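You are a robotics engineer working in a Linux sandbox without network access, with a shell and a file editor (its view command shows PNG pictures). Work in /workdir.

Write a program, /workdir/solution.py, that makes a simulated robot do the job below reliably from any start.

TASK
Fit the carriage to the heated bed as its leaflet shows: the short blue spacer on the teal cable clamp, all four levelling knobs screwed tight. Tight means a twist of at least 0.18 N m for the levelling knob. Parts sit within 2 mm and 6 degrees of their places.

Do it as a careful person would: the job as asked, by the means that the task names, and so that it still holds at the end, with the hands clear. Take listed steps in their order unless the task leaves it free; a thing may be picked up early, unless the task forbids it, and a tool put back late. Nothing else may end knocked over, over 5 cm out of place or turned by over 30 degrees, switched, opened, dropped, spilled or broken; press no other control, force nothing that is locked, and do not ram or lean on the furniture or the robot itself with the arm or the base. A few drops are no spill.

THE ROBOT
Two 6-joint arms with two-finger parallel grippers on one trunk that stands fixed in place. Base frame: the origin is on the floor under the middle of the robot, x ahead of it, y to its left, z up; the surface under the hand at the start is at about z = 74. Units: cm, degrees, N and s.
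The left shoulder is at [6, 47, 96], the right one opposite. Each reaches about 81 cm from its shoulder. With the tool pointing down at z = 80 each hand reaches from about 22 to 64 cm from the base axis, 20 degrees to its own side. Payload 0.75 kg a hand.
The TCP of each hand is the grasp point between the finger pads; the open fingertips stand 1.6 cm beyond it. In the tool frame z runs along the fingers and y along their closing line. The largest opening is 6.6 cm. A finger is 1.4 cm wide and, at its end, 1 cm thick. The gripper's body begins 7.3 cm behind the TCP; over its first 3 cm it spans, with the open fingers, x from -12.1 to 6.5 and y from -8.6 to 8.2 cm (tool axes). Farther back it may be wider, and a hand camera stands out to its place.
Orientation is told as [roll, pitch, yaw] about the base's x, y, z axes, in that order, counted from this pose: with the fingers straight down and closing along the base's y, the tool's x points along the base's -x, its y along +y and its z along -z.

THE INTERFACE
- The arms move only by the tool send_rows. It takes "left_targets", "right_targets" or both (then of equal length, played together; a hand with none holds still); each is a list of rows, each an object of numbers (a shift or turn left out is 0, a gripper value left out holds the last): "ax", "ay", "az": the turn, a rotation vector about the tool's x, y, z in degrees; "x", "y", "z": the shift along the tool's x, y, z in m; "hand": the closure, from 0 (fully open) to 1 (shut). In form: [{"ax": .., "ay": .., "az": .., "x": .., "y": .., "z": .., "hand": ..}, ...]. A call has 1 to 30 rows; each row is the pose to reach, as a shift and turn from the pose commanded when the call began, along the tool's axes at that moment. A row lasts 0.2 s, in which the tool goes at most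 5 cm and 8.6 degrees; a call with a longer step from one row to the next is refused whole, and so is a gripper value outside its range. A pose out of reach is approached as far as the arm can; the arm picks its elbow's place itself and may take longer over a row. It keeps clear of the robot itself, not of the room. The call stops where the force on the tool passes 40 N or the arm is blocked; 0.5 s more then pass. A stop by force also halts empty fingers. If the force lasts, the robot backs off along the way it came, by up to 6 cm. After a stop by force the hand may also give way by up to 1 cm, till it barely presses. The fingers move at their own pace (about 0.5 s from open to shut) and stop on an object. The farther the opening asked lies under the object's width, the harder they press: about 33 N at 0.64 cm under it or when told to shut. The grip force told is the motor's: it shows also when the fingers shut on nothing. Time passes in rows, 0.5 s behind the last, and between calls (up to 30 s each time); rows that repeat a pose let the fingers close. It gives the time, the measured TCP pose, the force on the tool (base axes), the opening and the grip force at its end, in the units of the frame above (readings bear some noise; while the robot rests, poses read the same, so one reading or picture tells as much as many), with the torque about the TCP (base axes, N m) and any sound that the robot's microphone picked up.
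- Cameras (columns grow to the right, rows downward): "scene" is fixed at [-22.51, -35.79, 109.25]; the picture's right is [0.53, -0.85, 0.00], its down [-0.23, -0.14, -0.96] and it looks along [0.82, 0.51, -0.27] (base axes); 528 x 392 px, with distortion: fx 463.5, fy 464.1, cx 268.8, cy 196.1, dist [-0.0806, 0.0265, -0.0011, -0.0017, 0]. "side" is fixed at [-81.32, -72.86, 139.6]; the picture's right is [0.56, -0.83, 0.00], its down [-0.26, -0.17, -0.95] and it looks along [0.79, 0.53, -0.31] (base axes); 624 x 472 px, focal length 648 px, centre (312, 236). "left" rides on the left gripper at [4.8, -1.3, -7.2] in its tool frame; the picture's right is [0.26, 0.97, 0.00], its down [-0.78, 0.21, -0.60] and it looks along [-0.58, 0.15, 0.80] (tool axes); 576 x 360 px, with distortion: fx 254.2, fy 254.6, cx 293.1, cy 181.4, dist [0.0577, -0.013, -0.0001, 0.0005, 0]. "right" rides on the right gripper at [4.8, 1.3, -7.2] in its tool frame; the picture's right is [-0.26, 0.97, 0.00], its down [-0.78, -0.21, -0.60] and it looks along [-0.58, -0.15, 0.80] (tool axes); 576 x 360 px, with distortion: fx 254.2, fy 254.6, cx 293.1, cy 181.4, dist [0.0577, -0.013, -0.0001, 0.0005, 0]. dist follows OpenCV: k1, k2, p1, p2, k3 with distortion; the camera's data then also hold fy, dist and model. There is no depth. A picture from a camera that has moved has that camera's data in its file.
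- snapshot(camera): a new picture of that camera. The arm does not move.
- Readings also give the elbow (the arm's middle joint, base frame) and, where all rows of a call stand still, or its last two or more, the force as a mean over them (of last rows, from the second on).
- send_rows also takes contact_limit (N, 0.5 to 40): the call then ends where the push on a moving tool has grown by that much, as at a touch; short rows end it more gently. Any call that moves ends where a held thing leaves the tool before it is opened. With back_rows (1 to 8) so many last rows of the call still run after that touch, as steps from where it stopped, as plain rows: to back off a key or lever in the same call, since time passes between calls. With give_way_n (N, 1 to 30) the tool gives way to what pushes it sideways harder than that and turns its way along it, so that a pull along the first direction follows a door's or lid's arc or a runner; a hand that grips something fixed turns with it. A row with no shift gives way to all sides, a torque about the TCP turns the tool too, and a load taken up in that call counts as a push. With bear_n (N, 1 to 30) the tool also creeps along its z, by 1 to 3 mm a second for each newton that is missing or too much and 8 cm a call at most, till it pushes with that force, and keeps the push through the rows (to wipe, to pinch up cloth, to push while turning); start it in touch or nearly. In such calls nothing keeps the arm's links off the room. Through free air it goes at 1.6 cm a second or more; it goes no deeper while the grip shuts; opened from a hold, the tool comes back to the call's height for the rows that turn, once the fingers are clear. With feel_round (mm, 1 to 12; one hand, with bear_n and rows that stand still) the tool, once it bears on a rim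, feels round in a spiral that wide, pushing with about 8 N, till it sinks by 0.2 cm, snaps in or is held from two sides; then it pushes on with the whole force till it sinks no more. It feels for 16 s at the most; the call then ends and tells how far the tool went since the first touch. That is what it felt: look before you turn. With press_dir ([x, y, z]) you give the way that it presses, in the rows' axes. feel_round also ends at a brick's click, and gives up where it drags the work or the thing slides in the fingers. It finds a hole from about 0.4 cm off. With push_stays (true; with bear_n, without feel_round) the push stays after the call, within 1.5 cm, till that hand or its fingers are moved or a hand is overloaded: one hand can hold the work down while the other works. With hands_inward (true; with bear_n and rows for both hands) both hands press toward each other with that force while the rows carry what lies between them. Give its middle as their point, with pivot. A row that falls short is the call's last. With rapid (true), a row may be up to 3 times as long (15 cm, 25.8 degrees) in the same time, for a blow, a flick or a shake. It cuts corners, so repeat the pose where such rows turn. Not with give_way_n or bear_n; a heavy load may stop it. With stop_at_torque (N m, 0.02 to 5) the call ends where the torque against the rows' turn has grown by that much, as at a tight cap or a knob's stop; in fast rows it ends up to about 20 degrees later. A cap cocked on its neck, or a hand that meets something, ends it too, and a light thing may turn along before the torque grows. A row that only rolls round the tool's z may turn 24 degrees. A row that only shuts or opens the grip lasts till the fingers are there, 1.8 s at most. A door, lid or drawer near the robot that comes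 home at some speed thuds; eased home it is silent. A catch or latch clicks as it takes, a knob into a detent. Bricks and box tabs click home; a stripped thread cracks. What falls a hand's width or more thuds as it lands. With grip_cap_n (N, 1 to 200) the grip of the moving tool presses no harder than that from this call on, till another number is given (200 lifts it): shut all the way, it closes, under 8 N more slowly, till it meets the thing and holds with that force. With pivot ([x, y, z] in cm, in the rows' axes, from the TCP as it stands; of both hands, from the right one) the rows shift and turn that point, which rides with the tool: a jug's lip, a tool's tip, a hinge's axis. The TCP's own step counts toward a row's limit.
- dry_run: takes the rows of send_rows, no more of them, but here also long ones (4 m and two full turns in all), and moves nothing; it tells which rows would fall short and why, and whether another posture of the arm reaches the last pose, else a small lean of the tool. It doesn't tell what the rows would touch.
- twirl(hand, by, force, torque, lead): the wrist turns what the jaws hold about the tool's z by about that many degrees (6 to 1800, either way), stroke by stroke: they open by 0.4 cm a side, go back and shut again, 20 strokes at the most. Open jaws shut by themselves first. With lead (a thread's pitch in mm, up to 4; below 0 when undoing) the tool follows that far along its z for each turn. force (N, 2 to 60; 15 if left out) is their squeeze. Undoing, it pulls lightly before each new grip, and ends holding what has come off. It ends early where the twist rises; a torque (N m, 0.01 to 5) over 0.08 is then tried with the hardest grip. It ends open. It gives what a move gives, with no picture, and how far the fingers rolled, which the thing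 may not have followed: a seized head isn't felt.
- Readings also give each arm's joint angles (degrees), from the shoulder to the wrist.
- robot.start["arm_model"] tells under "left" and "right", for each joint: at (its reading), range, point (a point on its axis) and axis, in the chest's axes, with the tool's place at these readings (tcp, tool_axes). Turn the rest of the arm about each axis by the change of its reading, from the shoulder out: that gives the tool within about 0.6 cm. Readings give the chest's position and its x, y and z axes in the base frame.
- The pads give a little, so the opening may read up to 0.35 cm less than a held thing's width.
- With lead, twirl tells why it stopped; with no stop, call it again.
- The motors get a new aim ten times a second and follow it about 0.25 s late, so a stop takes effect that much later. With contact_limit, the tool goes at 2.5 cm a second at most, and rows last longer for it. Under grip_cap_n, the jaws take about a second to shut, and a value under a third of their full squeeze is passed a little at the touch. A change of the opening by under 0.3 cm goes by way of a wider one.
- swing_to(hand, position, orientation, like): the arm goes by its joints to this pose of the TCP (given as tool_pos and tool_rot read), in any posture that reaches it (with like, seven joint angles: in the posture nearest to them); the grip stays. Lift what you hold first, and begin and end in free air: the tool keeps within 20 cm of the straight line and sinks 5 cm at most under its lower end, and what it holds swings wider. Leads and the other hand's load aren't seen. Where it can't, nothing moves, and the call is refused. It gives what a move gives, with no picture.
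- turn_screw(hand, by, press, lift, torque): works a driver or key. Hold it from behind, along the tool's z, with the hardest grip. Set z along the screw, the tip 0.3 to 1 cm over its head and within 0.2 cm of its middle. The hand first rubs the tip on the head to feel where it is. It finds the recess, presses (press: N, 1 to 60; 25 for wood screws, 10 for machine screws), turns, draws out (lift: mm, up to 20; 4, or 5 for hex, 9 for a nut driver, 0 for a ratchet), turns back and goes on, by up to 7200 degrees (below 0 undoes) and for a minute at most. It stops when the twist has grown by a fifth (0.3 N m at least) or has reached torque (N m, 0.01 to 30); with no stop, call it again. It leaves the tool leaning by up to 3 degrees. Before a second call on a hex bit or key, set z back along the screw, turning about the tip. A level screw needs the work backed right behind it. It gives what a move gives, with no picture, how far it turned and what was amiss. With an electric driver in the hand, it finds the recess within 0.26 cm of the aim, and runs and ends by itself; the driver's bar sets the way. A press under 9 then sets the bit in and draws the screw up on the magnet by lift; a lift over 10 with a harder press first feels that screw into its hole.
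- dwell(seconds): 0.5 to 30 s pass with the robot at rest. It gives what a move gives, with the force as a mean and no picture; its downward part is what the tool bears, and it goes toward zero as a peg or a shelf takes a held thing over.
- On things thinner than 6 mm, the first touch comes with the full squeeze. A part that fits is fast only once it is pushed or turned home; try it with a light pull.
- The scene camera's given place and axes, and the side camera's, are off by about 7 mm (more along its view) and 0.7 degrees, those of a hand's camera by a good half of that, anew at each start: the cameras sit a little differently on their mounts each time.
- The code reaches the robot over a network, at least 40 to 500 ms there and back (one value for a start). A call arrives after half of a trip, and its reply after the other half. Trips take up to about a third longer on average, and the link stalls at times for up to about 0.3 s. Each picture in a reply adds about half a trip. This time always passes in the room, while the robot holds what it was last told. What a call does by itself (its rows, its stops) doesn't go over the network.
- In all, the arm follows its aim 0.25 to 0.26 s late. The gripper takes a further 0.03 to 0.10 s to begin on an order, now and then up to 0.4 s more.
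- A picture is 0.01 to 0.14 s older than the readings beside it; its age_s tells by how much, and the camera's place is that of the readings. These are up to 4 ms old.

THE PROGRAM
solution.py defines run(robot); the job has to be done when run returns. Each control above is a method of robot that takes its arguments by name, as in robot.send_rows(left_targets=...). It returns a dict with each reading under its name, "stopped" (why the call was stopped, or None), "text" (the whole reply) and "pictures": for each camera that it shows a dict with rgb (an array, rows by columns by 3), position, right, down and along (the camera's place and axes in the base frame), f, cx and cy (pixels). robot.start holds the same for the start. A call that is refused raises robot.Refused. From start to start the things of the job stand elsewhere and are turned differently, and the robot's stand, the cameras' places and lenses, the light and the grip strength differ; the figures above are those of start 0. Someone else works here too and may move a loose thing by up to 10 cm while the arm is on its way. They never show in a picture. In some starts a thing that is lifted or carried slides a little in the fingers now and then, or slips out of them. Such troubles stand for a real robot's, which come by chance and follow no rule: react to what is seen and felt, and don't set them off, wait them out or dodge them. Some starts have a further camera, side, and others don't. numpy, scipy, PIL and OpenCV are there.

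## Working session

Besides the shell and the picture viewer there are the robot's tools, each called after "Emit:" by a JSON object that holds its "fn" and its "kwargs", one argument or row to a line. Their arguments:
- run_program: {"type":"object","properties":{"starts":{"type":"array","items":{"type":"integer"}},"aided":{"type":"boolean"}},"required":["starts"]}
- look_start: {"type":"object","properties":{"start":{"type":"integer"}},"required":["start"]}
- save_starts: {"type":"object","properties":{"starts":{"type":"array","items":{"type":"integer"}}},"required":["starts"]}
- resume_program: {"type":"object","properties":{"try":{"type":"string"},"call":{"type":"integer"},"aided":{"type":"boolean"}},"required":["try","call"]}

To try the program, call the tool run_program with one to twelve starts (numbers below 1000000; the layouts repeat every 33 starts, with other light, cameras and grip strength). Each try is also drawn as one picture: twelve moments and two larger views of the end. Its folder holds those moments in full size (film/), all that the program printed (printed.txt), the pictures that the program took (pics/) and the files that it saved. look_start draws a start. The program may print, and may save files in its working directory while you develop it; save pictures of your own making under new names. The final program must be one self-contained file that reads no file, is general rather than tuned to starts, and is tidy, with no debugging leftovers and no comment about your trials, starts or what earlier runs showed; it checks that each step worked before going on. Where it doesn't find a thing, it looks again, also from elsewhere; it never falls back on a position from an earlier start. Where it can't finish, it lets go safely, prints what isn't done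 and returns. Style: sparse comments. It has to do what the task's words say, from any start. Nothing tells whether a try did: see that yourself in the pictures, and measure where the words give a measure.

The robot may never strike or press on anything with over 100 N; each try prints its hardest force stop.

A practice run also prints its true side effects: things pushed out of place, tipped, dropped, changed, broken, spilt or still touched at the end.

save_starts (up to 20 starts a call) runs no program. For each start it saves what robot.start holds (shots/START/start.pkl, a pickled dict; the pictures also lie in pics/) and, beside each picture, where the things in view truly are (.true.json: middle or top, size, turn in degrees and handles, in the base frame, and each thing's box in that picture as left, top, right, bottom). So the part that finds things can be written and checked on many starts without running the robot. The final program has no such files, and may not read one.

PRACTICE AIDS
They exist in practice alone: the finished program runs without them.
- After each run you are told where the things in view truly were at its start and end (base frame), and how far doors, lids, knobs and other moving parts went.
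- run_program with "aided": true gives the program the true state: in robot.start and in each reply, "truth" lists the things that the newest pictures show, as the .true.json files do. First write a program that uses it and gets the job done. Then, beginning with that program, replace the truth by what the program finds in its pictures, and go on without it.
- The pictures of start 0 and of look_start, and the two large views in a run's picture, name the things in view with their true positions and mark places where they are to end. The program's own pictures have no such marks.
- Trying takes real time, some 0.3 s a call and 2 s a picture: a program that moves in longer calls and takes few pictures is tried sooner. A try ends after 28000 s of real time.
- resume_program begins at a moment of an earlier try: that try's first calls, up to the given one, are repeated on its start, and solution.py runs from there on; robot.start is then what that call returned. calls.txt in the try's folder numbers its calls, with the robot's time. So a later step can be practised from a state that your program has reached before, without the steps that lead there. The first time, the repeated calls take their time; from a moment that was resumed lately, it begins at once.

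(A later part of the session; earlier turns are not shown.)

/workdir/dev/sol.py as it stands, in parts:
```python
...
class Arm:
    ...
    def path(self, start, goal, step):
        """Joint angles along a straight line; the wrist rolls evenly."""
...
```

Emit:
{"fn": "run_program", "kwargs": {
  "starts": [2032,2034,2035,2037,2038,2040,2041,2043,2044],
  "aided": false
}}

```text
start 2032: the program ran to its end; ended at 1468 s after 704 calls; force stops 0; side effects: none; picture: runs/037_start2032/film.png
truly, at the start (base frame, cm): tall spacer middle [56.0, -10.1, 75.7], turned -55.0 degrees; tall spacer middle [42.5, 29.3, 75.7], turned -107.0 degrees; tall spacer middle [45.7, 19.9, 75.7], turned -87.0 degrees; short spacer middle [54.0, 19.6, 75.4], turned 20.0 degrees; bed carriage middle [51.0, -27.4, 76.6], turned 35.0 degrees; levelling knob middle [56.8, 10.5, 75.5], turned 11.0 degrees; levelling knob middle [39.1, 23.5, 75.5], turned -84.0 degrees; levelling knob middle [30.8, 33.0, 75.5], turned -135.0 degrees; levelling knob middle [56.0, 31.6, 75.5], turned 113.0 degrees; heated bed middle [41.9, 0.5, 76.5], turned -90.0 degrees; heated bed kit board middle [44.0, 0.5, 74.9], turned -90.0 degrees
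truly, at the end (base frame, cm): tall spacer middle [48.1, -7.0, 76.2], turned -90.0 degrees; tall spacer middle [36.2, -7.2, 76.2], turned 126.0 degrees; tall spacer middle [36.0, 7.3, 76.2], turned -96.0 degrees; bed carriage middle [42.0, 0.1, 78.2], turned -89.0 degrees; levelling knob middle [36.1, -7.2, 78.2], turned -139.0 degrees; levelling knob middle [35.9, 7.2, 78.2], turned 59.0 degrees; levelling knob middle [47.9, 7.4, 78.2], turned -35.0 degrees; levelling knob middle [48.1, -7.0, 78.2], turned 134.0 degrees; heated bed middle [42.4, 0.1, 76.5], turned -89.0 degrees; heated bed kit board middle [44.1, 0.5, 74.9], turned -90.0 degrees
Trying again: the tall spacer is no longer there.
Trying again: the tall spacer is no longer there.
Trying again: the tall spacer is no longer there.
The carriage is fitted and all four knobs are tight.

start 2034: the program ran to its end; ended at 1465 s after 684 calls; force stops 0; side effects: none; picture: runs/037_start2034/film.png
truly, at the start (base frame, cm): tall spacer middle [56.7, -5.2, 75.7], turned -166.0 degrees; tall spacer middle [53.2, 18.4, 75.7], turned 38.0 degrees; tall spacer middle [25.8, 8.7, 74.8], turned -83.0 degrees; short spacer middle [33.5, 13.5, 75.4], turned -71.0 degrees; bed carriage middle [50.1, -20.0, 76.9], turned 161.0 degrees; levelling knob middle [47.7, 13.8, 75.5], turned -55.0 degrees; levelling knob middle [54.6, 29.8, 75.5], turned 136.0 degrees; levelling knob middle [44.9, 23.4, 75.5], turned 59.0 degrees; levelling knob middle [30.6, 22.9, 75.5], turned 90.0 degrees; heated bed middle [41.9, 0.5, 76.5], turned -90.0 degrees; heated bed kit board middle [44.0, 0.5, 74.9], turned -90.0 degrees; heated bed leaflet middle [76.8, 10.3, 87.3], turned -88.0 degrees
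truly, at the end (base frame, cm): tall spacer middle [47.9, -5.9, 76.2], turned 130.0 degrees; tall spacer middle [35.9, -6.2, 76.2], turned 1.0 degrees; tall spacer middle [35.6, 8.2, 76.2], turned 57.0 degrees; bed carriage middle [41.7, 1.1, 78.2], turned 91.0 degrees; levelling knob middle [35.5, 8.2, 78.2], turned 93.0 degrees; levelling knob middle [47.9, -5.9, 78.2], turned -139.0 degrees; levelling knob middle [35.9, -6.2, 78.2], turned 160.0 degrees; levelling knob middle [47.5, 8.5, 78.2], turned -152.0 degrees; heated bed middle [42.1, 1.1, 76.5], turned -89.0 degrees; heated bed kit board middle [44.2, 0.5, 74.9], turned -90.0 degrees
The carriage is fitted and all four knobs are tight.

start 2035: the program ran to its end; ended at 1513 s after 700 calls; force stops 0; side effects: none; picture: runs/037_start2035/film.png
truly, at the start (base frame, cm): tall spacer middle [55.2, 13.9, 75.7], turned -171.0 degrees; tall spacer middle [54.6, 24.4, 75.7], turned 101.0 degrees; tall spacer middle [29.6, 33.8, 75.7], turned -160.0 degrees; short spacer middle [26.5, 19.7, 74.6], turned -103.0 degrees; bed carriage middle [50.9, -21.9, 76.5], turned -77.0 degrees; levelling knob middle [27.3, 1.1, 75.2], turned 101.0 degrees; levelling knob middle [28.6, 13.5, 75.5], turned 90.0 degrees; levelling knob middle [57.8, -2.1, 75.5], turned 169.0 degrees; levelling knob middle [42.8, 35.3, 75.5], turned -23.0 degrees; heated bed middle [41.9, 5.5, 76.5], turned -90.0 degrees; heated bed kit board middle [44.0, 5.5, 74.9], turned -90.0 degrees
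truly, at the end (base frame, cm): tall spacer middle [36.2, 12.8, 76.2], turned -68.0 degrees; tall spacer middle [35.5, -1.6, 76.2], turned 177.0 degrees; tall spacer middle [47.5, -2.1, 76.2], turned -83.0 degrees; short spacer middle [48.2, 12.2, 76.5], turned -76.0 degrees; bed carriage middle [41.9, 5.3, 78.2], turned -93.0 degrees; levelling knob middle [48.1, 12.2, 78.2], turned -39.0 degrees; levelling knob middle [36.2, 12.8, 78.2], turned 150.0 degrees; levelling knob middle [47.5, -2.1, 78.2], turned 9.0 degrees; levelling knob middle [35.5, -1.6, 78.2], turned 120.0 degrees; heated bed middle [42.2, 5.3, 76.5], turned -93.0 degrees; heated bed kit board middle [44.2, 5.3, 74.9], turned -90.0 degrees
Trying again: the tall spacer is no longer there.
The carriage is fitted and all four knobs are tight.

start 2037: the program ran to its end; ended at 1415 s after 667 calls; force stops 0; side effects: none; picture: runs/037_start2037/film.png
truly, at the start (base frame, cm): tall spacer middle [52.6, 27.3, 75.7], turned 38.0 degrees; tall spacer middle [61.5, 33.3, 74.9], turned -161.0 degrees; tall spacer middle [56.3, 22.8, 75.7], turned 76.0 degrees; short spacer middle [59.1, 13.4, 75.4], turned -68.0 degrees; bed carriage middle [43.5, -21.5, 76.2], turned -102.0 degrees; levelling knob middle [43.9, 42.4, 75.5], turned -171.0 degrees; levelling knob middle [31.6, 38.7, 75.5], turned -32.0 degrees; levelling knob middle [54.6, 36.0, 75.5], turned 88.0 degrees; levelling knob middle [54.8, 13.2, 75.5], turned -178.0 degrees; heated bed middle [41.9, 10.5, 76.5], turned -90.0 degrees; heated bed kit board middle [44.0, 10.5, 74.9], turned -90.0 degrees; heated bed leaflet middle [75.8, 15.2, 87.3], turned -89.0 degrees
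truly, at the end (base frame, cm): tall spacer middle [35.9, 3.1, 76.2], turned 9.0 degrees; tall spacer middle [47.9, 3.3, 76.2], turned 139.0 degrees; tall spacer middle [35.6, 17.5, 76.2], turned 52.0 degrees; short spacer middle [47.6, 17.7, 76.5], turned -22.0 degrees; bed carriage middle [41.7, 10.4, 78.2], turned 91.0 degrees; levelling knob middle [35.9, 3.1, 78.2], turned -27.0 degrees; levelling knob middle [47.6, 17.7, 78.2], turned 68.0 degrees; levelling knob middle [35.6, 17.5, 78.2], turned -127.0 degrees; levelling knob middle [47.9, 3.3, 78.2], turned 24.0 degrees; heated bed middle [42.2, 10.4, 76.5], turned -89.0 degrees; heated bed kit board middle [44.1, 10.3, 74.9], turned -90.0 degrees
The carriage is fitted and all four knobs are tight.

start 2038: the program ran to its end; ended at 1387 s after 667 calls; force stops 0; side effects: none; picture: runs/037_start2038/film.png
truly, at the start (base frame, cm): tall spacer middle [38.2, 14.5, 75.7], turned -139.0 degrees; tall spacer middle [57.3, 12.6, 75.7], turned -72.0 degrees; tall spacer middle [44.7, 26.8, 75.7], turned -25.0 degrees; short spacer middle [43.7, 33.7, 75.4], turned 70.0 degrees; bed carriage middle [38.5, -22.2, 76.9], turned -112.0 degrees; levelling knob middle [27.3, 17.8, 75.2], turned 129.0 degrees; levelling knob middle [35.3, 23.6, 75.5], turned 59.0 degrees; levelling knob middle [53.6, 32.8, 75.5], turned -57.0 degrees; levelling knob middle [56.5, 1.5, 75.5], turned -26.0 degrees; heated bed middle [41.9, 0.5, 76.5], turned -90.0 degrees; heated bed kit board middle [44.0, 0.5, 74.9], turned -90.0 degrees
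truly, at the end (base frame, cm): tall spacer middle [36.4, 7.4, 76.2], turned 51.0 degrees; tall spacer middle [36.4, -7.0, 76.2], turned -133.0 degrees; tall spacer middle [48.3, -7.0, 76.2], turned 33.0 degrees; short spacer middle [48.3, 7.4, 76.5], turned -6.0 degrees; bed carriage middle [42.4, 0.2, 78.2], turned 90.0 degrees; levelling knob middle [36.3, 7.4, 78.2], turned -146.0 degrees; levelling knob middle [48.3, 7.4, 78.2], turned -172.0 degrees; levelling knob middle [36.4, -7.0, 78.2], turned -1.0 degrees; levelling knob middle [48.4, -7.0, 78.2], turned 119.0 degrees; heated bed middle [42.8, 0.2, 76.5], turned -90.0 degrees; heated bed kit board middle [44.2, 0.5, 74.9], turned -90.0 degrees
The carriage is fitted and all four knobs are tight.

start 2040: the program ran to its end; ended at 1674 s after 706 calls; force stops 0; side effects: none; picture: runs/037_start2040/film.png
truly, at the start (base frame, cm): tall spacer middle [62.0, 24.8, 74.9], turned -51.0 degrees; tall spacer middle [61.9, 10.7, 74.9], turned 38.0 degrees; tall spacer middle [55.8, 27.1, 75.7], turned 126.0 degrees; short spacer middle [26.5, 22.4, 74.8], turned -86.0 degrees; bed carriage middle [45.4, -24.5, 76.9], turned 94.0 degrees; levelling knob middle [35.9, 25.9, 75.5], turned -90.0 degrees; levelling knob middle [47.7, 29.5, 75.5], turned -35.0 degrees; levelling knob middle [57.5, -5.1, 75.5], turned 121.0 degrees; levelling knob middle [27.3, 32.6, 75.2], turned 87.0 degrees; heated bed middle [41.9, 0.5, 76.5], turned -90.0 degrees; heated bed kit board middle [44.0, 0.5, 74.9], turned -90.0 degrees
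truly, at the end (base frame, cm): tall spacer middle [35.3, -8.0, 76.2], turned -120.0 degrees; tall spacer middle [47.4, -8.0, 76.2], turned -7.0 degrees; tall spacer middle [35.5, 6.4, 76.2], turned -29.0 degrees; short spacer middle [47.5, 6.3, 76.5], turned -116.0 degrees; bed carriage middle [41.4, -0.8, 78.2], turned -90.0 degrees; levelling knob middle [35.4, 6.4, 78.2], turned 60.0 degrees; levelling knob middle [47.4, 6.3, 78.2], turned 88.0 degrees; levelling knob middle [47.3, -8.1, 78.2], turned 129.0 degrees; levelling knob middle [35.3, -8.0, 78.2], turned 69.0 degrees; heated bed middle [41.8, -0.8, 76.5], turned -90.0 degrees; heated bed kit board middle [44.1, 0.5, 74.9], turned -90.0 degrees
Trying again: the tall spacer is no longer there.
The carriage is fitted and all four knobs are tight.

start 2041: the program ran to its end; ended at 1492 s after 681 calls; force stops 0; side effects: none; picture: runs/037_start2041/film.png
truly, at the start (base frame, cm): tall spacer middle [35.9, 32.6, 75.7], turned -68.0 degrees; tall spacer middle [30.6, 14.7, 75.7], turned 163.0 degrees; tall spacer middle [34.0, 15.8, 75.7], turned 127.0 degrees; short spacer middle [29.9, 22.3, 75.4], turned 0.0 degrees; bed carriage middle [45.7, -29.8, 76.4], turned 104.0 degrees; levelling knob middle [55.3, 30.4, 75.5], turned -100.0 degrees; levelling knob middle [59.1, 10.8, 75.5], turned 121.0 degrees; levelling knob middle [58.9, 0.2, 75.5], turned 120.0 degrees; levelling knob middle [45.9, 23.7, 75.5], turned -11.0 degrees; heated bed middle [41.9, 0.5, 76.5], turned -90.0 degrees; heated bed kit board middle [44.0, 0.5, 74.9], turned -90.0 degrees
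truly, at the end (base frame, cm): tall spacer middle [48.2, -6.9, 76.2], turned -72.0 degrees; tall spacer middle [35.9, 7.3, 76.2], turned -5.0 degrees; tall spacer middle [36.2, -7.1, 76.2], turned -7.0 degrees; short spacer middle [47.9, 7.6, 76.5], turned -49.0 degrees; bed carriage middle [42.0, 0.2, 78.2], turned -89.0 degrees; levelling knob middle [47.9, 7.6, 78.2], turned -1.0 degrees; levelling knob middle [36.2, -7.0, 78.2], turned 173.0 degrees; levelling knob middle [48.2, -6.8, 78.2], turned -93.0 degrees; levelling knob middle [35.9, 7.3, 78.2], turned 128.0 degrees; heated bed middle [42.5, 0.3, 76.5], turned -89.0 degrees; heated bed kit board middle [44.2, 0.5, 74.9], turned -90.0 degrees
Trying again: the levelling knob is no longer there.
The carriage is fitted and all four knobs are tight.

start 2043: the program ran to its end; ended at 1570 s after 747 calls; force stops 0; side effects: none; picture: runs/037_start2043/film.png
truly, at the start (base frame, cm): tall spacer middle [55.2, -4.6, 75.7], turned -150.0 degrees; tall spacer middle [47.1, 23.6, 75.7], turned 2.0 degrees; tall spacer middle [58.6, 2.8, 75.7], turned -93.0 degrees; short spacer middle [55.5, 7.2, 75.4], turned -10.0 degrees; bed carriage middle [44.5, -21.0, 76.7], turned 136.0 degrees; levelling knob middle [27.2, 0.3, 75.2], turned -132.0 degrees; levelling knob middle [52.3, 36.1, 75.5], turned -62.0 degrees; levelling knob middle [45.7, 18.8, 75.5], turned 25.0 degrees; levelling knob middle [42.1, 32.4, 75.5], turned -104.0 degrees; heated bed middle [41.9, 5.5, 76.5], turned -90.0 degrees; heated bed kit board middle [44.0, 5.5, 74.9], turned -90.0 degrees
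truly, at the end (base frame, cm): tall spacer middle [47.6, -1.4, 76.2], turned 164.0 degrees; tall spacer middle [36.1, 13.4, 76.2], turned -147.0 degrees; tall spacer middle [35.7, -1.0, 76.2], turned -176.0 degrees; short spacer middle [48.1, 13.0, 76.5], turned 62.0 degrees; bed carriage middle [41.9, 5.9, 78.2], turned 88.0 degrees; levelling knob middle [48.1, 13.0, 78.2], turned 94.0 degrees; levelling knob middle [47.7, -1.4, 78.2], turned -50.0 degrees; levelling knob middle [36.1, 13.3, 78.2], turned 170.0 degrees; levelling knob middle [35.7, -1.1, 78.2], turned 36.0 degrees; heated bed middle [42.3, 5.9, 76.5], turned -92.0 degrees; heated bed kit board middle [44.2, 5.4, 74.9], turned -90.0 degrees
Trying again: the tall spacer is no longer there.
Trying again: the right arm was stopped: stopped in row 16 (right hand): the held thing left the tool; the commanded pose is now the measured one.
The carriage is fitted and all four knobs are tight.

start 2044: the program ran to its end; ended at 1668 s after 717 calls; force stops 0; side effects: none; picture: runs/037_start2044/film.png
truly, at the start (base frame, cm): tall spacer middle [34.8, 3.1, 75.7], turned -167.0 degrees; tall spacer middle [31.8, 18.2, 74.8], turned -90.0 degrees; tall spacer middle [31.5, 24.3, 74.9], turned -76.0 degrees; short spacer middle [64.4, 31.2, 75.4], turned -70.0 degrees; bed carriage middle [53.0, -23.5, 76.5], turned -9.0 degrees; levelling knob middle [33.2, 29.3, 75.5], turned 117.0 degrees; levelling knob middle [38.4, 37.0, 75.5], turned -40.0 degrees; levelling knob middle [46.6, -9.7, 75.5], turned 165.0 degrees; levelling knob middle [55.8, 36.7, 75.5], turned 167.0 degrees; heated bed middle [46.9, 5.5, 76.5], turned -90.0 degrees; heated bed kit board middle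 [49.0, 5.5, 74.9], turned -90.0 degrees
truly, at the end (base frame, cm): tall spacer middle [41.0, 12.8, 76.2], turned -72.0 degrees; tall spacer middle [40.6, -1.6, 76.2], turned -4.0 degrees; tall spacer middle [52.6, -2.0, 76.2], turned -138.0 degrees; short spacer middle [53.0, 12.5, 76.5], turned -7.0 degrees; bed carriage middle [46.8, 5.5, 78.2], turned 88.0 degrees; levelling knob middle [41.0, 12.8, 78.2], turned -100.0 degrees; levelling knob middle [53.0, 12.5, 78.2], turned 69.0 degrees; levelling knob middle [40.6, -1.6, 78.2], turned 8.0 degrees; levelling knob middle [52.6, -1.9, 78.2], turned -172.0 degrees; heated bed middle [47.2, 5.4, 76.5], turned -91.0 degrees; heated bed kit board middle [49.2, 5.5, 74.9], turned -90.0 degrees
The carriage is fitted and all four knobs are tight.
```

```bash
cd /workdir && ls runs/036_start2023 && ls runs/036_start2023/film | tail -8 && ls runs/036_start2023/pics | tail -4 && ls runs/036_start2023/pics | wc -l && sed -n 1,12p runs/036_start2023/calls.txt | cut -c1-200
```

```text
calls.txt
film
film.png
pics
printed.txt
solution.py
04_271s.png
05_380s.png
06_599s.png
07_794s.png
08_987s.png
09_1219s.png
10_1425s.png
11_1731s.png
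733_left.json
733_left.png
741_left.json
741_left.png
304
1 1.1 s swing_to
2 2.2 s swing_to
3 6.0 s send_rows
4 8.2 s send_rows
5 8.6 s snapshot
6 12.5 s send_rows
7 12.9 s snapshot
8 15.9 s send_rows
9 16.3 s snapshot
10 19.4 s send_rows
11 19.8 s snapshot
12 26.0 s send_rows
```

```bash
cd /workdir && cat > tmp/bluecheck.py <<'EOF'
import sys, glob, cv2, numpy as np, os
runs = sys.argv[1:]
rows=[]
for r in runs:
    fs = sorted(glob.glob(f'runs/{r}/pics/*_left.png')+glob.glob(f'runs/{r}/pics/*_right.png'), key=lambda f:int(os.path.basename(f).split('_')[0]))
    last = fs[-45:]
    sc=[]
    for f in last:
        im=cv2.imread(f); hsv=cv2.cvtColor(im,cv2.COLOR_BGR2HSV)
        m=((abs(hsv[...,0].astype(int)-105)<9)&(hsv[...,1]>130)&(hsv[...,2]>40)).astype(np.uint8)
        n,_,st,c=cv2.connectedComponentsWithStats(m)
        if n>1:
            k=1+st[1:,4].argmax(); sc.append((st[k,4],f,c[k]))
    sc.sort(key=lambda s:-s[0])
    tiles=[]
    late=[s for s in sc if s[0]>30]
    late=sorted(late,key=lambda s:int(os.path.basename(s[1]).split('_')[0]))[-1:]
    for a,f,c in (sc[:2]+late):
        im=cv2.imread(f); x=int(np.clip(c[0],80,576-80)); y=int(np.clip(c[1],60,300))
        t=cv2.resize(im[y-60:y+60,x-80:x+80],(320,240),interpolation=cv2.INTER_CUBIC)
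        cv2.putText(t,r[-4:]+' '+os.path.basename(f)[:-4]+' of '+os.path.basename(fs[-1])[:3],(4,16),0,0.5,(255,255,255),1); tiles.append(t)
    while len(tiles)<3: tiles.append(np.zeros((240,320,3),np.uint8))
    rows.append(np.hstack(tiles))
cv2.imwrite('tmp/blue.png',np.vstack(rows))
EOF
python3 tmp/bluecheck.py 036_start2023 036_start2025 037_start2032 037_start2034
grep -n -v -E " (send_rows|snapshot|swing_to|dwell)$" runs/036_start2013/calls.txt | head; echo; grep -n -v -E " (send_rows|snapshot|swing_to|dwell)$" runs/037_start2043/calls.txt | head; cat runs/036_start2013/printed.txt
```

```text
Trying again: the tall spacer is no longer there.
Trying again: the right arm was stopped: stopped in row 6 (right hand): the held thing left the tool; the commanded pose is now the measured one.
The carriage is fitted and all four knobs are tight.
```

View /workdir/tmp/blue.png

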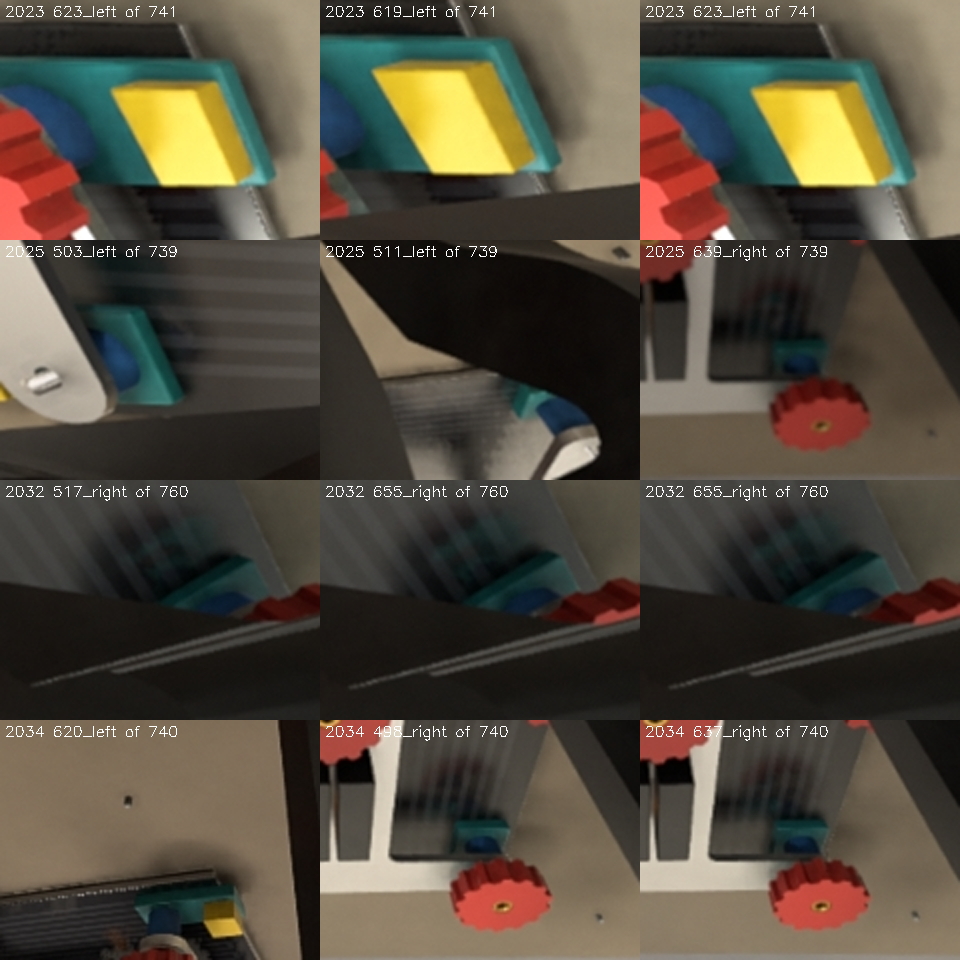

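```bash
cd /workdir && for r in 036_start2013 037_start2043 036_start2014 036_start2022 036_start2028; do echo $r; grep swing_to runs/$r/calls.txt | tr '\n' ';'; echo; done; sed -n 1,3p runs/036_start2013/pics/$(ls runs/036_start2013/pics | grep json | sed -n 20p) | cut -c1-600; ls runs/036_start2013/pics | grep png | tr '\n' ' ' | sed 's/.png//g' | cut -c1-1500
```

```text
036_start2013
1 0.8 s swing_to;2 1.7 s swing_to;74 139.3 s swing_to;110 209.8 s swing_to;139 265.7 s swing_to;284 596.1 s swing_to;407 866.7 s swing_to;521 1118.2 s swing_to;590 1251.7 s swing_to;695 1496.0 s swing_to;
037_start2043
1 0.8 s swing_to;2 1.6 s swing_to;108 200.4 s swing_to;160 311.1 s swing_to;175 343.8 s swing_to;195 384.4 s swing_to;350 721.3 s swing_to;459 957.2 s swing_to;565 1177.4 s swing_to;709 1503.0 s swing_to;
036_start2014
1 0.9 s swing_to;2 2.1 s swing_to;95 217.0 s swing_to;309 764.3 s swing_to;414 1018.5 s swing_to;540 1333.6 s swing_to;705 1732.0 s swing_to;
036_start2022
1 0.9 s swing_to;2 1.8 s swing_to;98 200.4 s swing_to;105 212.9 s swing_to;337 732.1 s swing_to;443 969.3 s swing_to;573 1269.2 s swing_to;717 1588.9 s swing_to;
036_start2028
1 0.9 s swing_to;2 1.9 s swing_to;264 617.4 s swing_to;460 1095.9 s swing_to;612 1443.8 s swing_to;753 1789.2 s swing_to;
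{"position": [45.75, -12.6, 98.58], "right": [-0.4045, 0.9145, -0.0088], "down": [0.7414, 0.3335, 0.5824], "along": [0.5355, 0.229, -0.8129], "f": 254.2, "cx": 293.1, "cy": 181.4, "fy": 254.6, "dist": [0.0577, -0.013, -0.0001, 0.0005, 0], "model": "radial", "age_s": 0.024}
000_left 000_right 000_scene 000_side 006_left 009_left 011_left 014_left 017_left 019_left 022_left 026_right 028_right 031_right 033_right 036_right 038_right 041_right 043_right 046_right 048_right 052_left 055_left 057_left 060_left 062_left 065_left 069_left 073_left 078_left 084_left 086_left 089_left 091_left 094_left 099_left 102_left 104_left 110_left 112_left 115_left 118_left 126_left 129_left 132_left 134_left 136_left 142_left 145_left 148_left 151_left 157_left 160_left 163_left 165_left 167_left 169_left 175_left 178_left 182_left 186_left 191_left 194_left 196_left 199_left 201_left 205_left 208_right 212_right 215_right 219_right 223_right 225_right 227_right 229_right 233_right 239_left 242_left 246_left 250_left 255_left 257_left 259_left 261_left 263_left 270_left 281_left 292_left 303_left 313_left 324_left 336_left 351_left 353_left 361_left 363_left 367_left 370_left 374_left 378_left 380_left 382_left 385_left 391_left 402_left 412_left 423_left 433_left 444_left 455_left 466_left 479_left 481_left 485_left 488_left 492_left 496_left 498_left 500_left 502_left 504_left 511_left 521_left 532_left 542_left 553_left 563_left 573_left 585_left 600_left 603_left 613_left 616_left 618_left 621_left 625_left 629_left 631_left 639_right 643_right 646_right 656_right 658_right 661_right 664_right 668_right 673_right 675_right 677_right 679_right 684_right 686_right 689_right 691_right 693_right 695_right 701_right 712_right 722_right 732_right 743_right 753_rig
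```

```bash
cd /workdir && cat > tmp/mont.py <<'EOF'
import sys, glob, cv2, numpy as np, os
r, lo, hi = sys.argv[1], int(sys.argv[2]), int(sys.argv[3])
out = sys.argv[4] if len(sys.argv)>4 else 'tmp/m.png'
fs = [f for f in sorted(glob.glob(f'runs/{r}/pics/*.png')) if lo<=int(os.path.basename(f).split('_')[0])<=hi]
tiles=[]
for f in fs:
    t=cv2.resize(cv2.imread(f),(320,200),interpolation=cv2.INTER_AREA)
    cv2.putText(t,r[-4:]+' '+os.path.basename(f)[:-4],(4,16),0,0.5,(0,255,255),1); tiles.append(t)
while len(tiles)%4: tiles.append(np.zeros((200,320,3),np.uint8))
cv2.imwrite(out,np.vstack([np.hstack(tiles[i:i+4]) for i in range(0,len(tiles),4)]))
EOF
python3 tmp/mont.py 036_start2013 639 675 tmp/m1.png; ls runs/037_start2043/pics | grep png | tr '\n' ' ' | sed 's/.png//g; s/_left/L/g; s/_right/R/g'
```

```text
000L 000R 000_scene 000_side 006L 009L 011L 014L 017L 019L 022L 026R 028R 031R 033R 036R 038R 041R 043R 046R 048R 052L 055L 057L 059L 062L 065L 069L 073L 078L 084L 086L 089L 093L 096L 098L 104L 108R 111R 114R 119R 123R 125R 127R 130R 132R 134R 140R 143L 146L 149L 155L 158L 161L 163L 165L 169L 173L 176L 180L 184L 187L 190L 192L 196L 199L 201L 203L 205L 208L 210L 216L 219R 222R 227R 231R 238R 240R 242R 245R 247R 250R 252R 254R 257R 262R 266R 269R 271R 273R 276R 278R 280R 284R 287R 291R 294R 298R 303R 305R 313L 317L 320L 324L 327L 329L 332L 334L 340L 351L 362L 373L 384L 395L 406L 423L 425L 428L 431L 436L 440L 442L 444L 446L 448L 450L 456L 467L 478L 488L 499L 509L 521L 538L 540L 543L 546L 551L 555L 557L 559L 561L 567L 578L 588L 598L 609L 619L 630L 643L 647L 655L 658L 661L 664L 669L 672L 674L 682R 685R 688R 694R 699R 701R 703R 705R 707R 709R 715R 725R 737R 747R 757R 768R 779R 794R 798L 808L 
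```

View /workdir/tmp/m1.png

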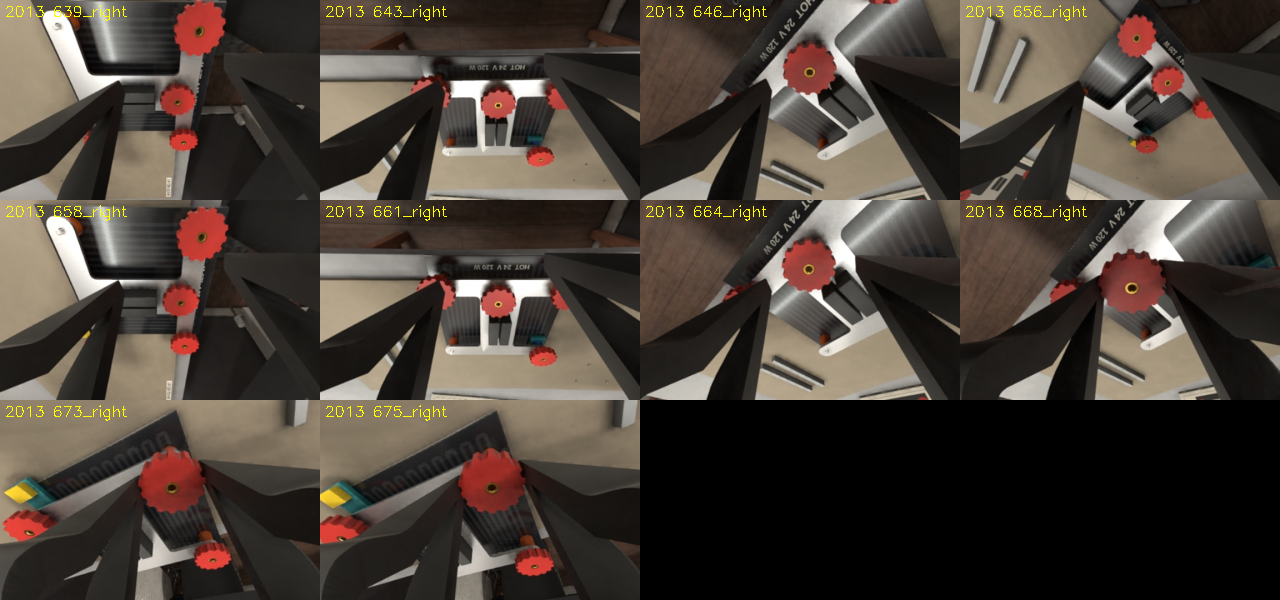

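```bash
cd /workdir && python3 tmp/mont.py 037_start2043 216 280 tmp/m1.png; for r in 036_start2014 036_start2022 036_start2028; do echo $r; ls runs/$r/pics | grep png | tr '\n' ' ' | sed 's/.png//g; s/_left/L/g; s/_right/R/g' | cut -c230-; echo; done
```

```text
036_start2014
142R 146R 148R 150R 155R 157R 159R 163R 167R 172R 174R 176R 179R 183R 189L 192L 197L 201L 205L 207L 209L 213L 217R 220R 225R 229R 235R 237R 239R 243R 248L 251L 254L 258L 263L 265L 273L 276L 279L 284L 287L 289L 291L 293L 300L 311L 321L 332L 343L 354L 365L 382L 384L 387L 390L 395L 399L 401L 403L 405L 411L 422L 433L 443L 454L 464L 476L 490L 492L 495L 499L 503L 506L 508L 516R 519R 523R 527R 531R 533R 535R 537R 543R 554R 564R 575R 585R 595R 607R 622R 626L 628L 631L 640L 642L 644L 649L 651L 654L 657L 662L 666L 668L 675R 678R 681R 685R 689R 691R 693R 695R 697R 704R 714R 724R 735R 745R 755R 766R 777R 791R 

036_start2022
130L 135L 139L 142L 146L 150L 154L 156L 158L 161L 165L 167L 170L 174L 179L 183L 186L 188L 190L 194L 199R 202R 205R 210R 213R 216R 218R 220R 224R 230L 233L 237L 241L 245L 248L 250L 252L 254L 259L 262L 264L 269L 271L 273L 276L 281L 283L 285L 296L 298L 302L 305L 309L 314L 316L 318L 320L 326L 337L 348L 359L 369L 380L 392L 407L 409L 412L 416L 420L 424L 426L 428L 430L 432L 439L 449L 460L 470L 481L 491L 503L 517L 519L 522L 526L 530L 533L 535L 543R 546R 549R 554R 558R 560R 562R 564R 566R 568R 574R 585R 595R 606R 616R 626R 638R 657R 661L 664L 668L 673L 677L 679L 686R 689R 692R 696R 701R 703R 705R 707R 713R 723R 734R 744R 754R 765R 775R 786R 801R 

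036_start2028
131L 134L 138L 142L 146L 148L 151L 153L 157L 160L 163L 167L 171L 176L 178L 180L 184L 189R 192R 196R 200R 204R 206R 208R 210R 214R 220L 223L 227L 231L 236L 238L 240L 242L 249L 260L 271L 282L 293L 304L 316L 332L 334L 338L 341L 346L 348L 351L 355L 359L 363L 365L 367L 369L 375L 377L 379L 384L 386L 389L 392L 394L 406L 409L 411L 414L 418L 422L 424L 432L 435L 438L 442L 445L 448L 450L 452L 458L 468L 479L 490L 500L 511L 522L 540L 543L 545L 548L 553L 557L 559L 562L 566L 568L 570L 572L 578L 581L 584L 588L 591L 594L 596L 599L 601L 603L 606L 608L 610L 616L 627L 637L 647L 658L 668L 679L 694L 697L 705L 708L 711L 714L 718L 722L 724L 732R 735R 738R 742R 746R 748R 750R 752R 754R 761R 772R 782R 793R 803R 813R 824R 839R 843L 852L 
```

View /workdir/tmp/m1.png

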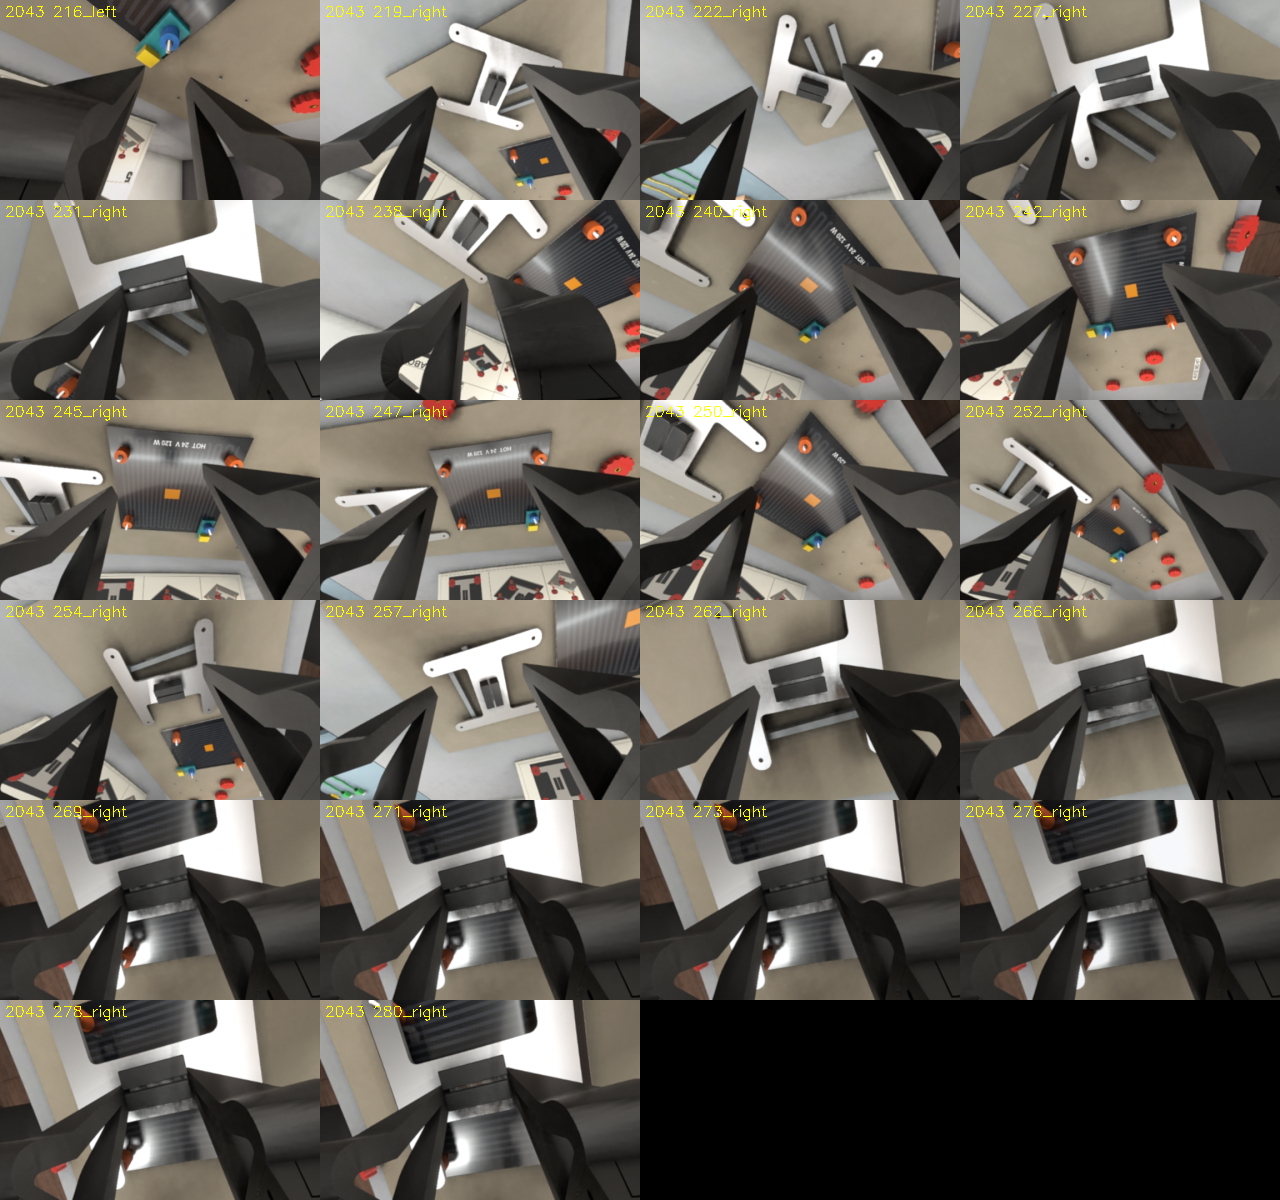

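```bash
cd /workdir && python3 tmp/mont.py 036_start2022 241 326 tmp/m1.png; python3 tmp/mont.py 036_start2028 355 406 tmp/m2.png
```

```text
(no output)
```

View /workdir/tmp/m1.png

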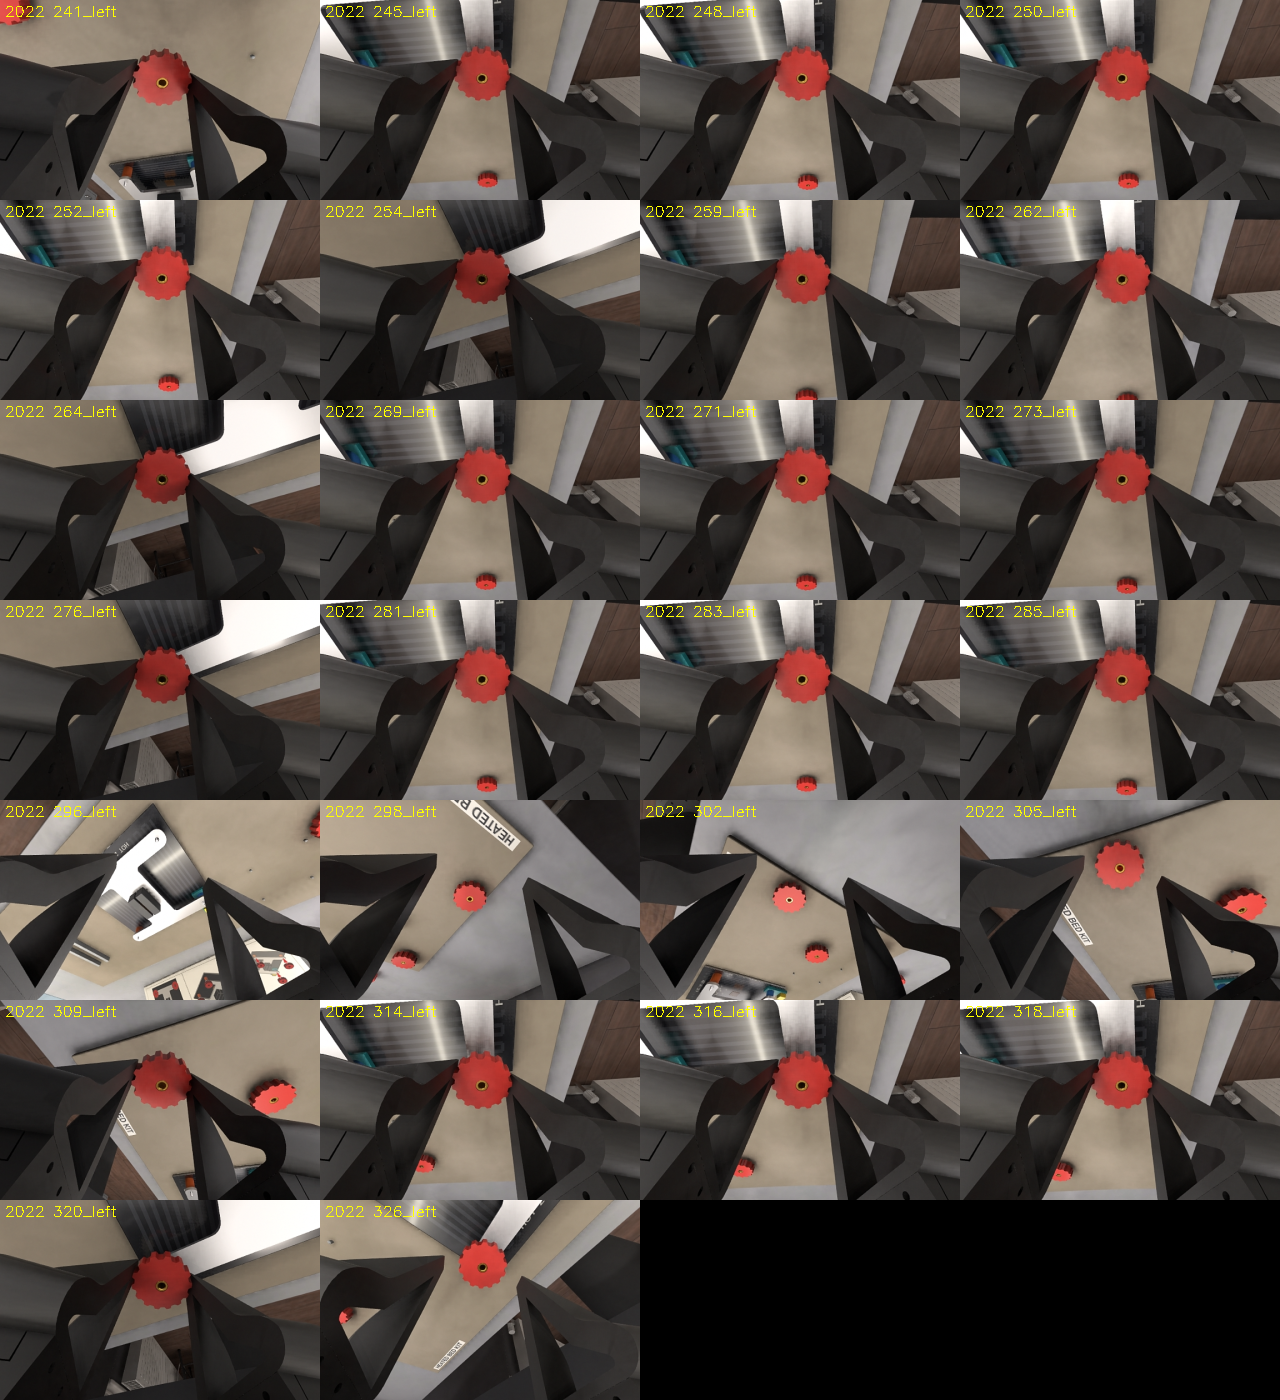

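View /workdir/tmp/m2.png

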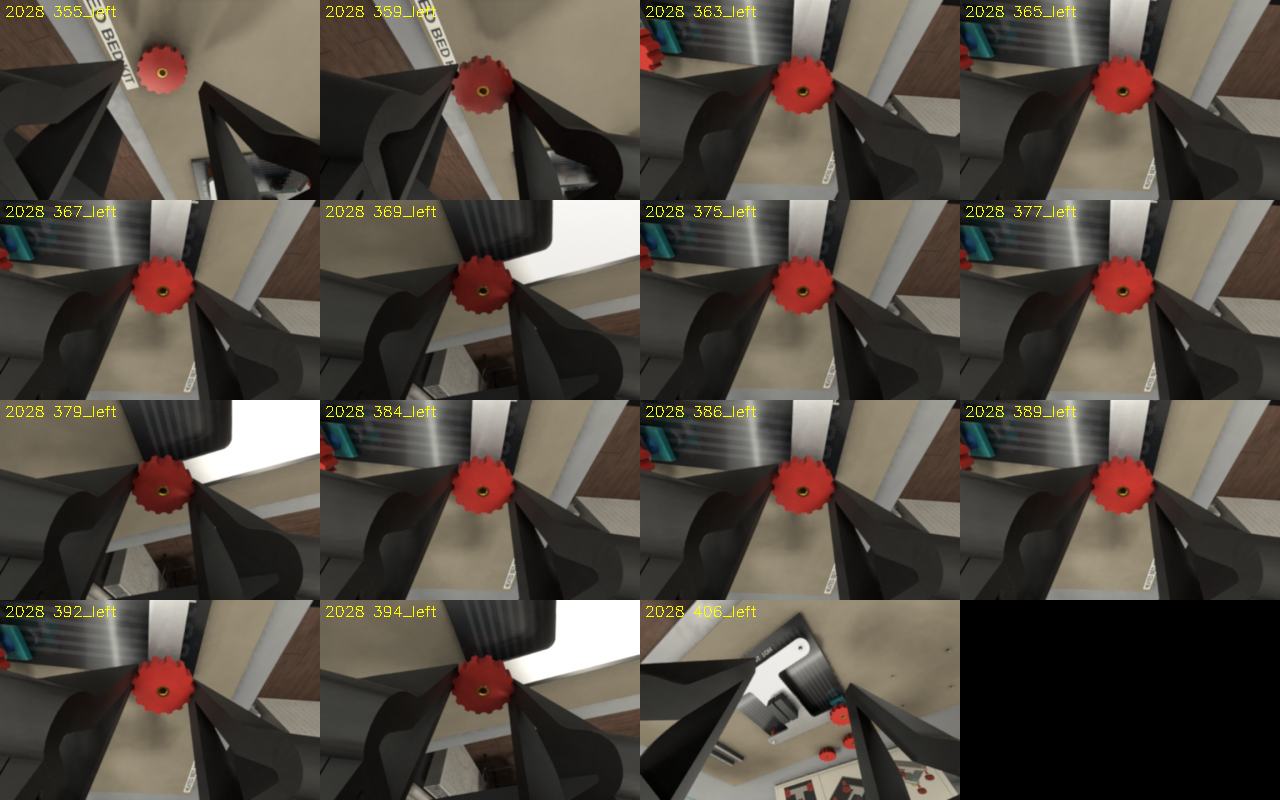

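```bash
cd /workdir && cat tmp/offline.py && cat dev/main.py | head -150 && ls runs/036_start2022 && cat dev/build.py
```

```text
import sys,glob,json,pickle,os,numpy as np
sys.path.insert(0,'/workdir/dev')
import sol
from sol import *
from PIL import Image
run,like,upto=sys.argv[1],sys.argv[2],int(sys.argv[3]); frm=int(sys.argv[4])
start=pickle.load(open(f'runs/{like}/log.pkl','rb'))[2]
files=[f for f in sorted(glob.glob(f'runs/{run}/pics/*.png')) if not os.path.basename(f).startswith('000')]
def cam(p): return pose(p['position'],np.transpose([p['right'],p['down'],p['along']]))
mount={s:inverse(told_pose(start,s))@cam(start['pictures'][s]) for s in('left','right')}
class Done(BaseException): pass
class R:
    Refused=KeyError
    def snapshot(s,camera): return {'pictures':{camera:s.pic}}
robot=R(); robot.start=start; robot.n=0
plain=Arm.snap
def snap(a):
    f=files.pop(0); robot.n=int(os.path.basename(f)[:3])
    if robot.n>upto: raise Done
    assert a.side in f,(f,a.side)
    p=json.load(open(f[:-3]+'json')); p['rgb']=np.asarray(Image.open(f).convert('RGB')); robot.pic=p
    T=cam(p)@inverse(mount[a.side]); off=difference(T,a.chain.forward(a.q))
    a.q=a.aimed=a.chain.solve(T,a.q); a.off=off
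    return plain(a)
def go(a,goal,gap=None):
    q=a.chain.posture(goal)
    if q is not None: a.q=a.aimed=q-a.errors
    if gap is not None: a.gap=gap
    return np.zeros(6)
Arm.snap=snap
Arm.move=lambda a,*goals,step=3,gap=None,rest=2: go(a,goals[-1],gap)
Arm.approach=lambda a,goal,drop=1,free=True,gap=None: go(a,goal,gap)
for n in('sink','seek','ease','reset','rest'): setattr(Arm,n,lambda a,*x,**k:None)
def fingers(a,gap): a.gap=gap if gap else a.gap-1.66 if a.gap<6 else 4.36
Arm.fingers=fingers
sol.note=lambda *a: robot.n>=frm and print(robot.n,*map(fmt,a))
refine=Rig.refine
def spy(r,view,hits=28):
    e,b=view.arm.errors.copy(),r.bed.copy(); ok=refine(r,view,hits)
    if robot.n>=frm: print(robot.n,'REFINE',view.arm.side,ok,r.fit.hits,r.fit.strays,r.fit.count,'twist',r.fit.twist*np.repeat([1,1/DEG],3),'de',view.arm.errors-e,'dbed',r.bed[:3,3]-b[:3,3],'off',view.arm.off[:3])
    robot.log.append((robot.n,view,r.fit,r.bed.copy()))
    return ok
Rig.refine=spy; robot.log=[]
job=Job(robot)
try: job.calibrate(); job.work()
except Done: pass
if len(sys.argv)>5:
    import cv2
    ims=[]
    for n,view,fit,bed in robot.log:
        if n in eval(sys.argv[5]):
            im=np.uint8(np.clip(view.rgb,0,255)*(0.55+0.45*view.free[...,None])); im=cv2.resize(im,None,fx=1.4,fy=1.4)
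            pts,found,_,good=fit.marks; uv=view.project(carry(fit.pose,pts))
            for u,f,g in zip(uv,found,good):
                cv2.circle(im,tuple(int(x*1.4) for x in u),2,(0,255,0) if g and norm(u-f)<1 else (255,0,0),-1)
            cv2.putText(im,str(n),(5,20),0,0.7,(255,255,0),2); ims.append(im)
    if len(ims)%2: ims.append(0*ims[0])
    Image.fromarray(np.vstack([np.hstack(ims[i:i+2]) for i in range(0,len(ims),2)])).save('tmp/o.png')
plain_run=run
def run(robot):
    import os,json,traceback
    cfg=json.load(open('/workdir/dev/resume.json')) if robot.start['t']>0 else None
    robot=Log(robot,cfg['call'] if cfg else 0)
    try:
        if cfg:
            job=Job(robot); restore(job,'/workdir/runs/%s/cp_%04d.pkl'%(cfg['try'],cfg['call'])); job.work(); job.withdraw()
        else: plain_run(robot)
        note('END')
    except Exception as e: note('FAILED',traceback.format_exc()); print('FAILED',repr(e))
    note('cpu',time.process_time())
calls.txt
film
film.png
pics
printed.txt
solution.py
import sys,glob,os,re
os.chdir('/workdir')
final='--final' in sys.argv
text=''.join(open(f).read() for f in sorted(glob.glob('src/*.py')))
open('dev/sol.py','w').write(text+'\n\n'+open('dev/note.py').read())
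if final:
    text=''.join(l for l in text.splitlines(True) if not l.rstrip().endswith('#D'))
else:
    for f in ['dev/note.py']+sys.argv[1:]:
        text+='\n\n'+open(f).read()
open('solution.py','w').write(text)
compile(text,'solution.py','exec'); print(len(text.split('\n')),'lines')
```

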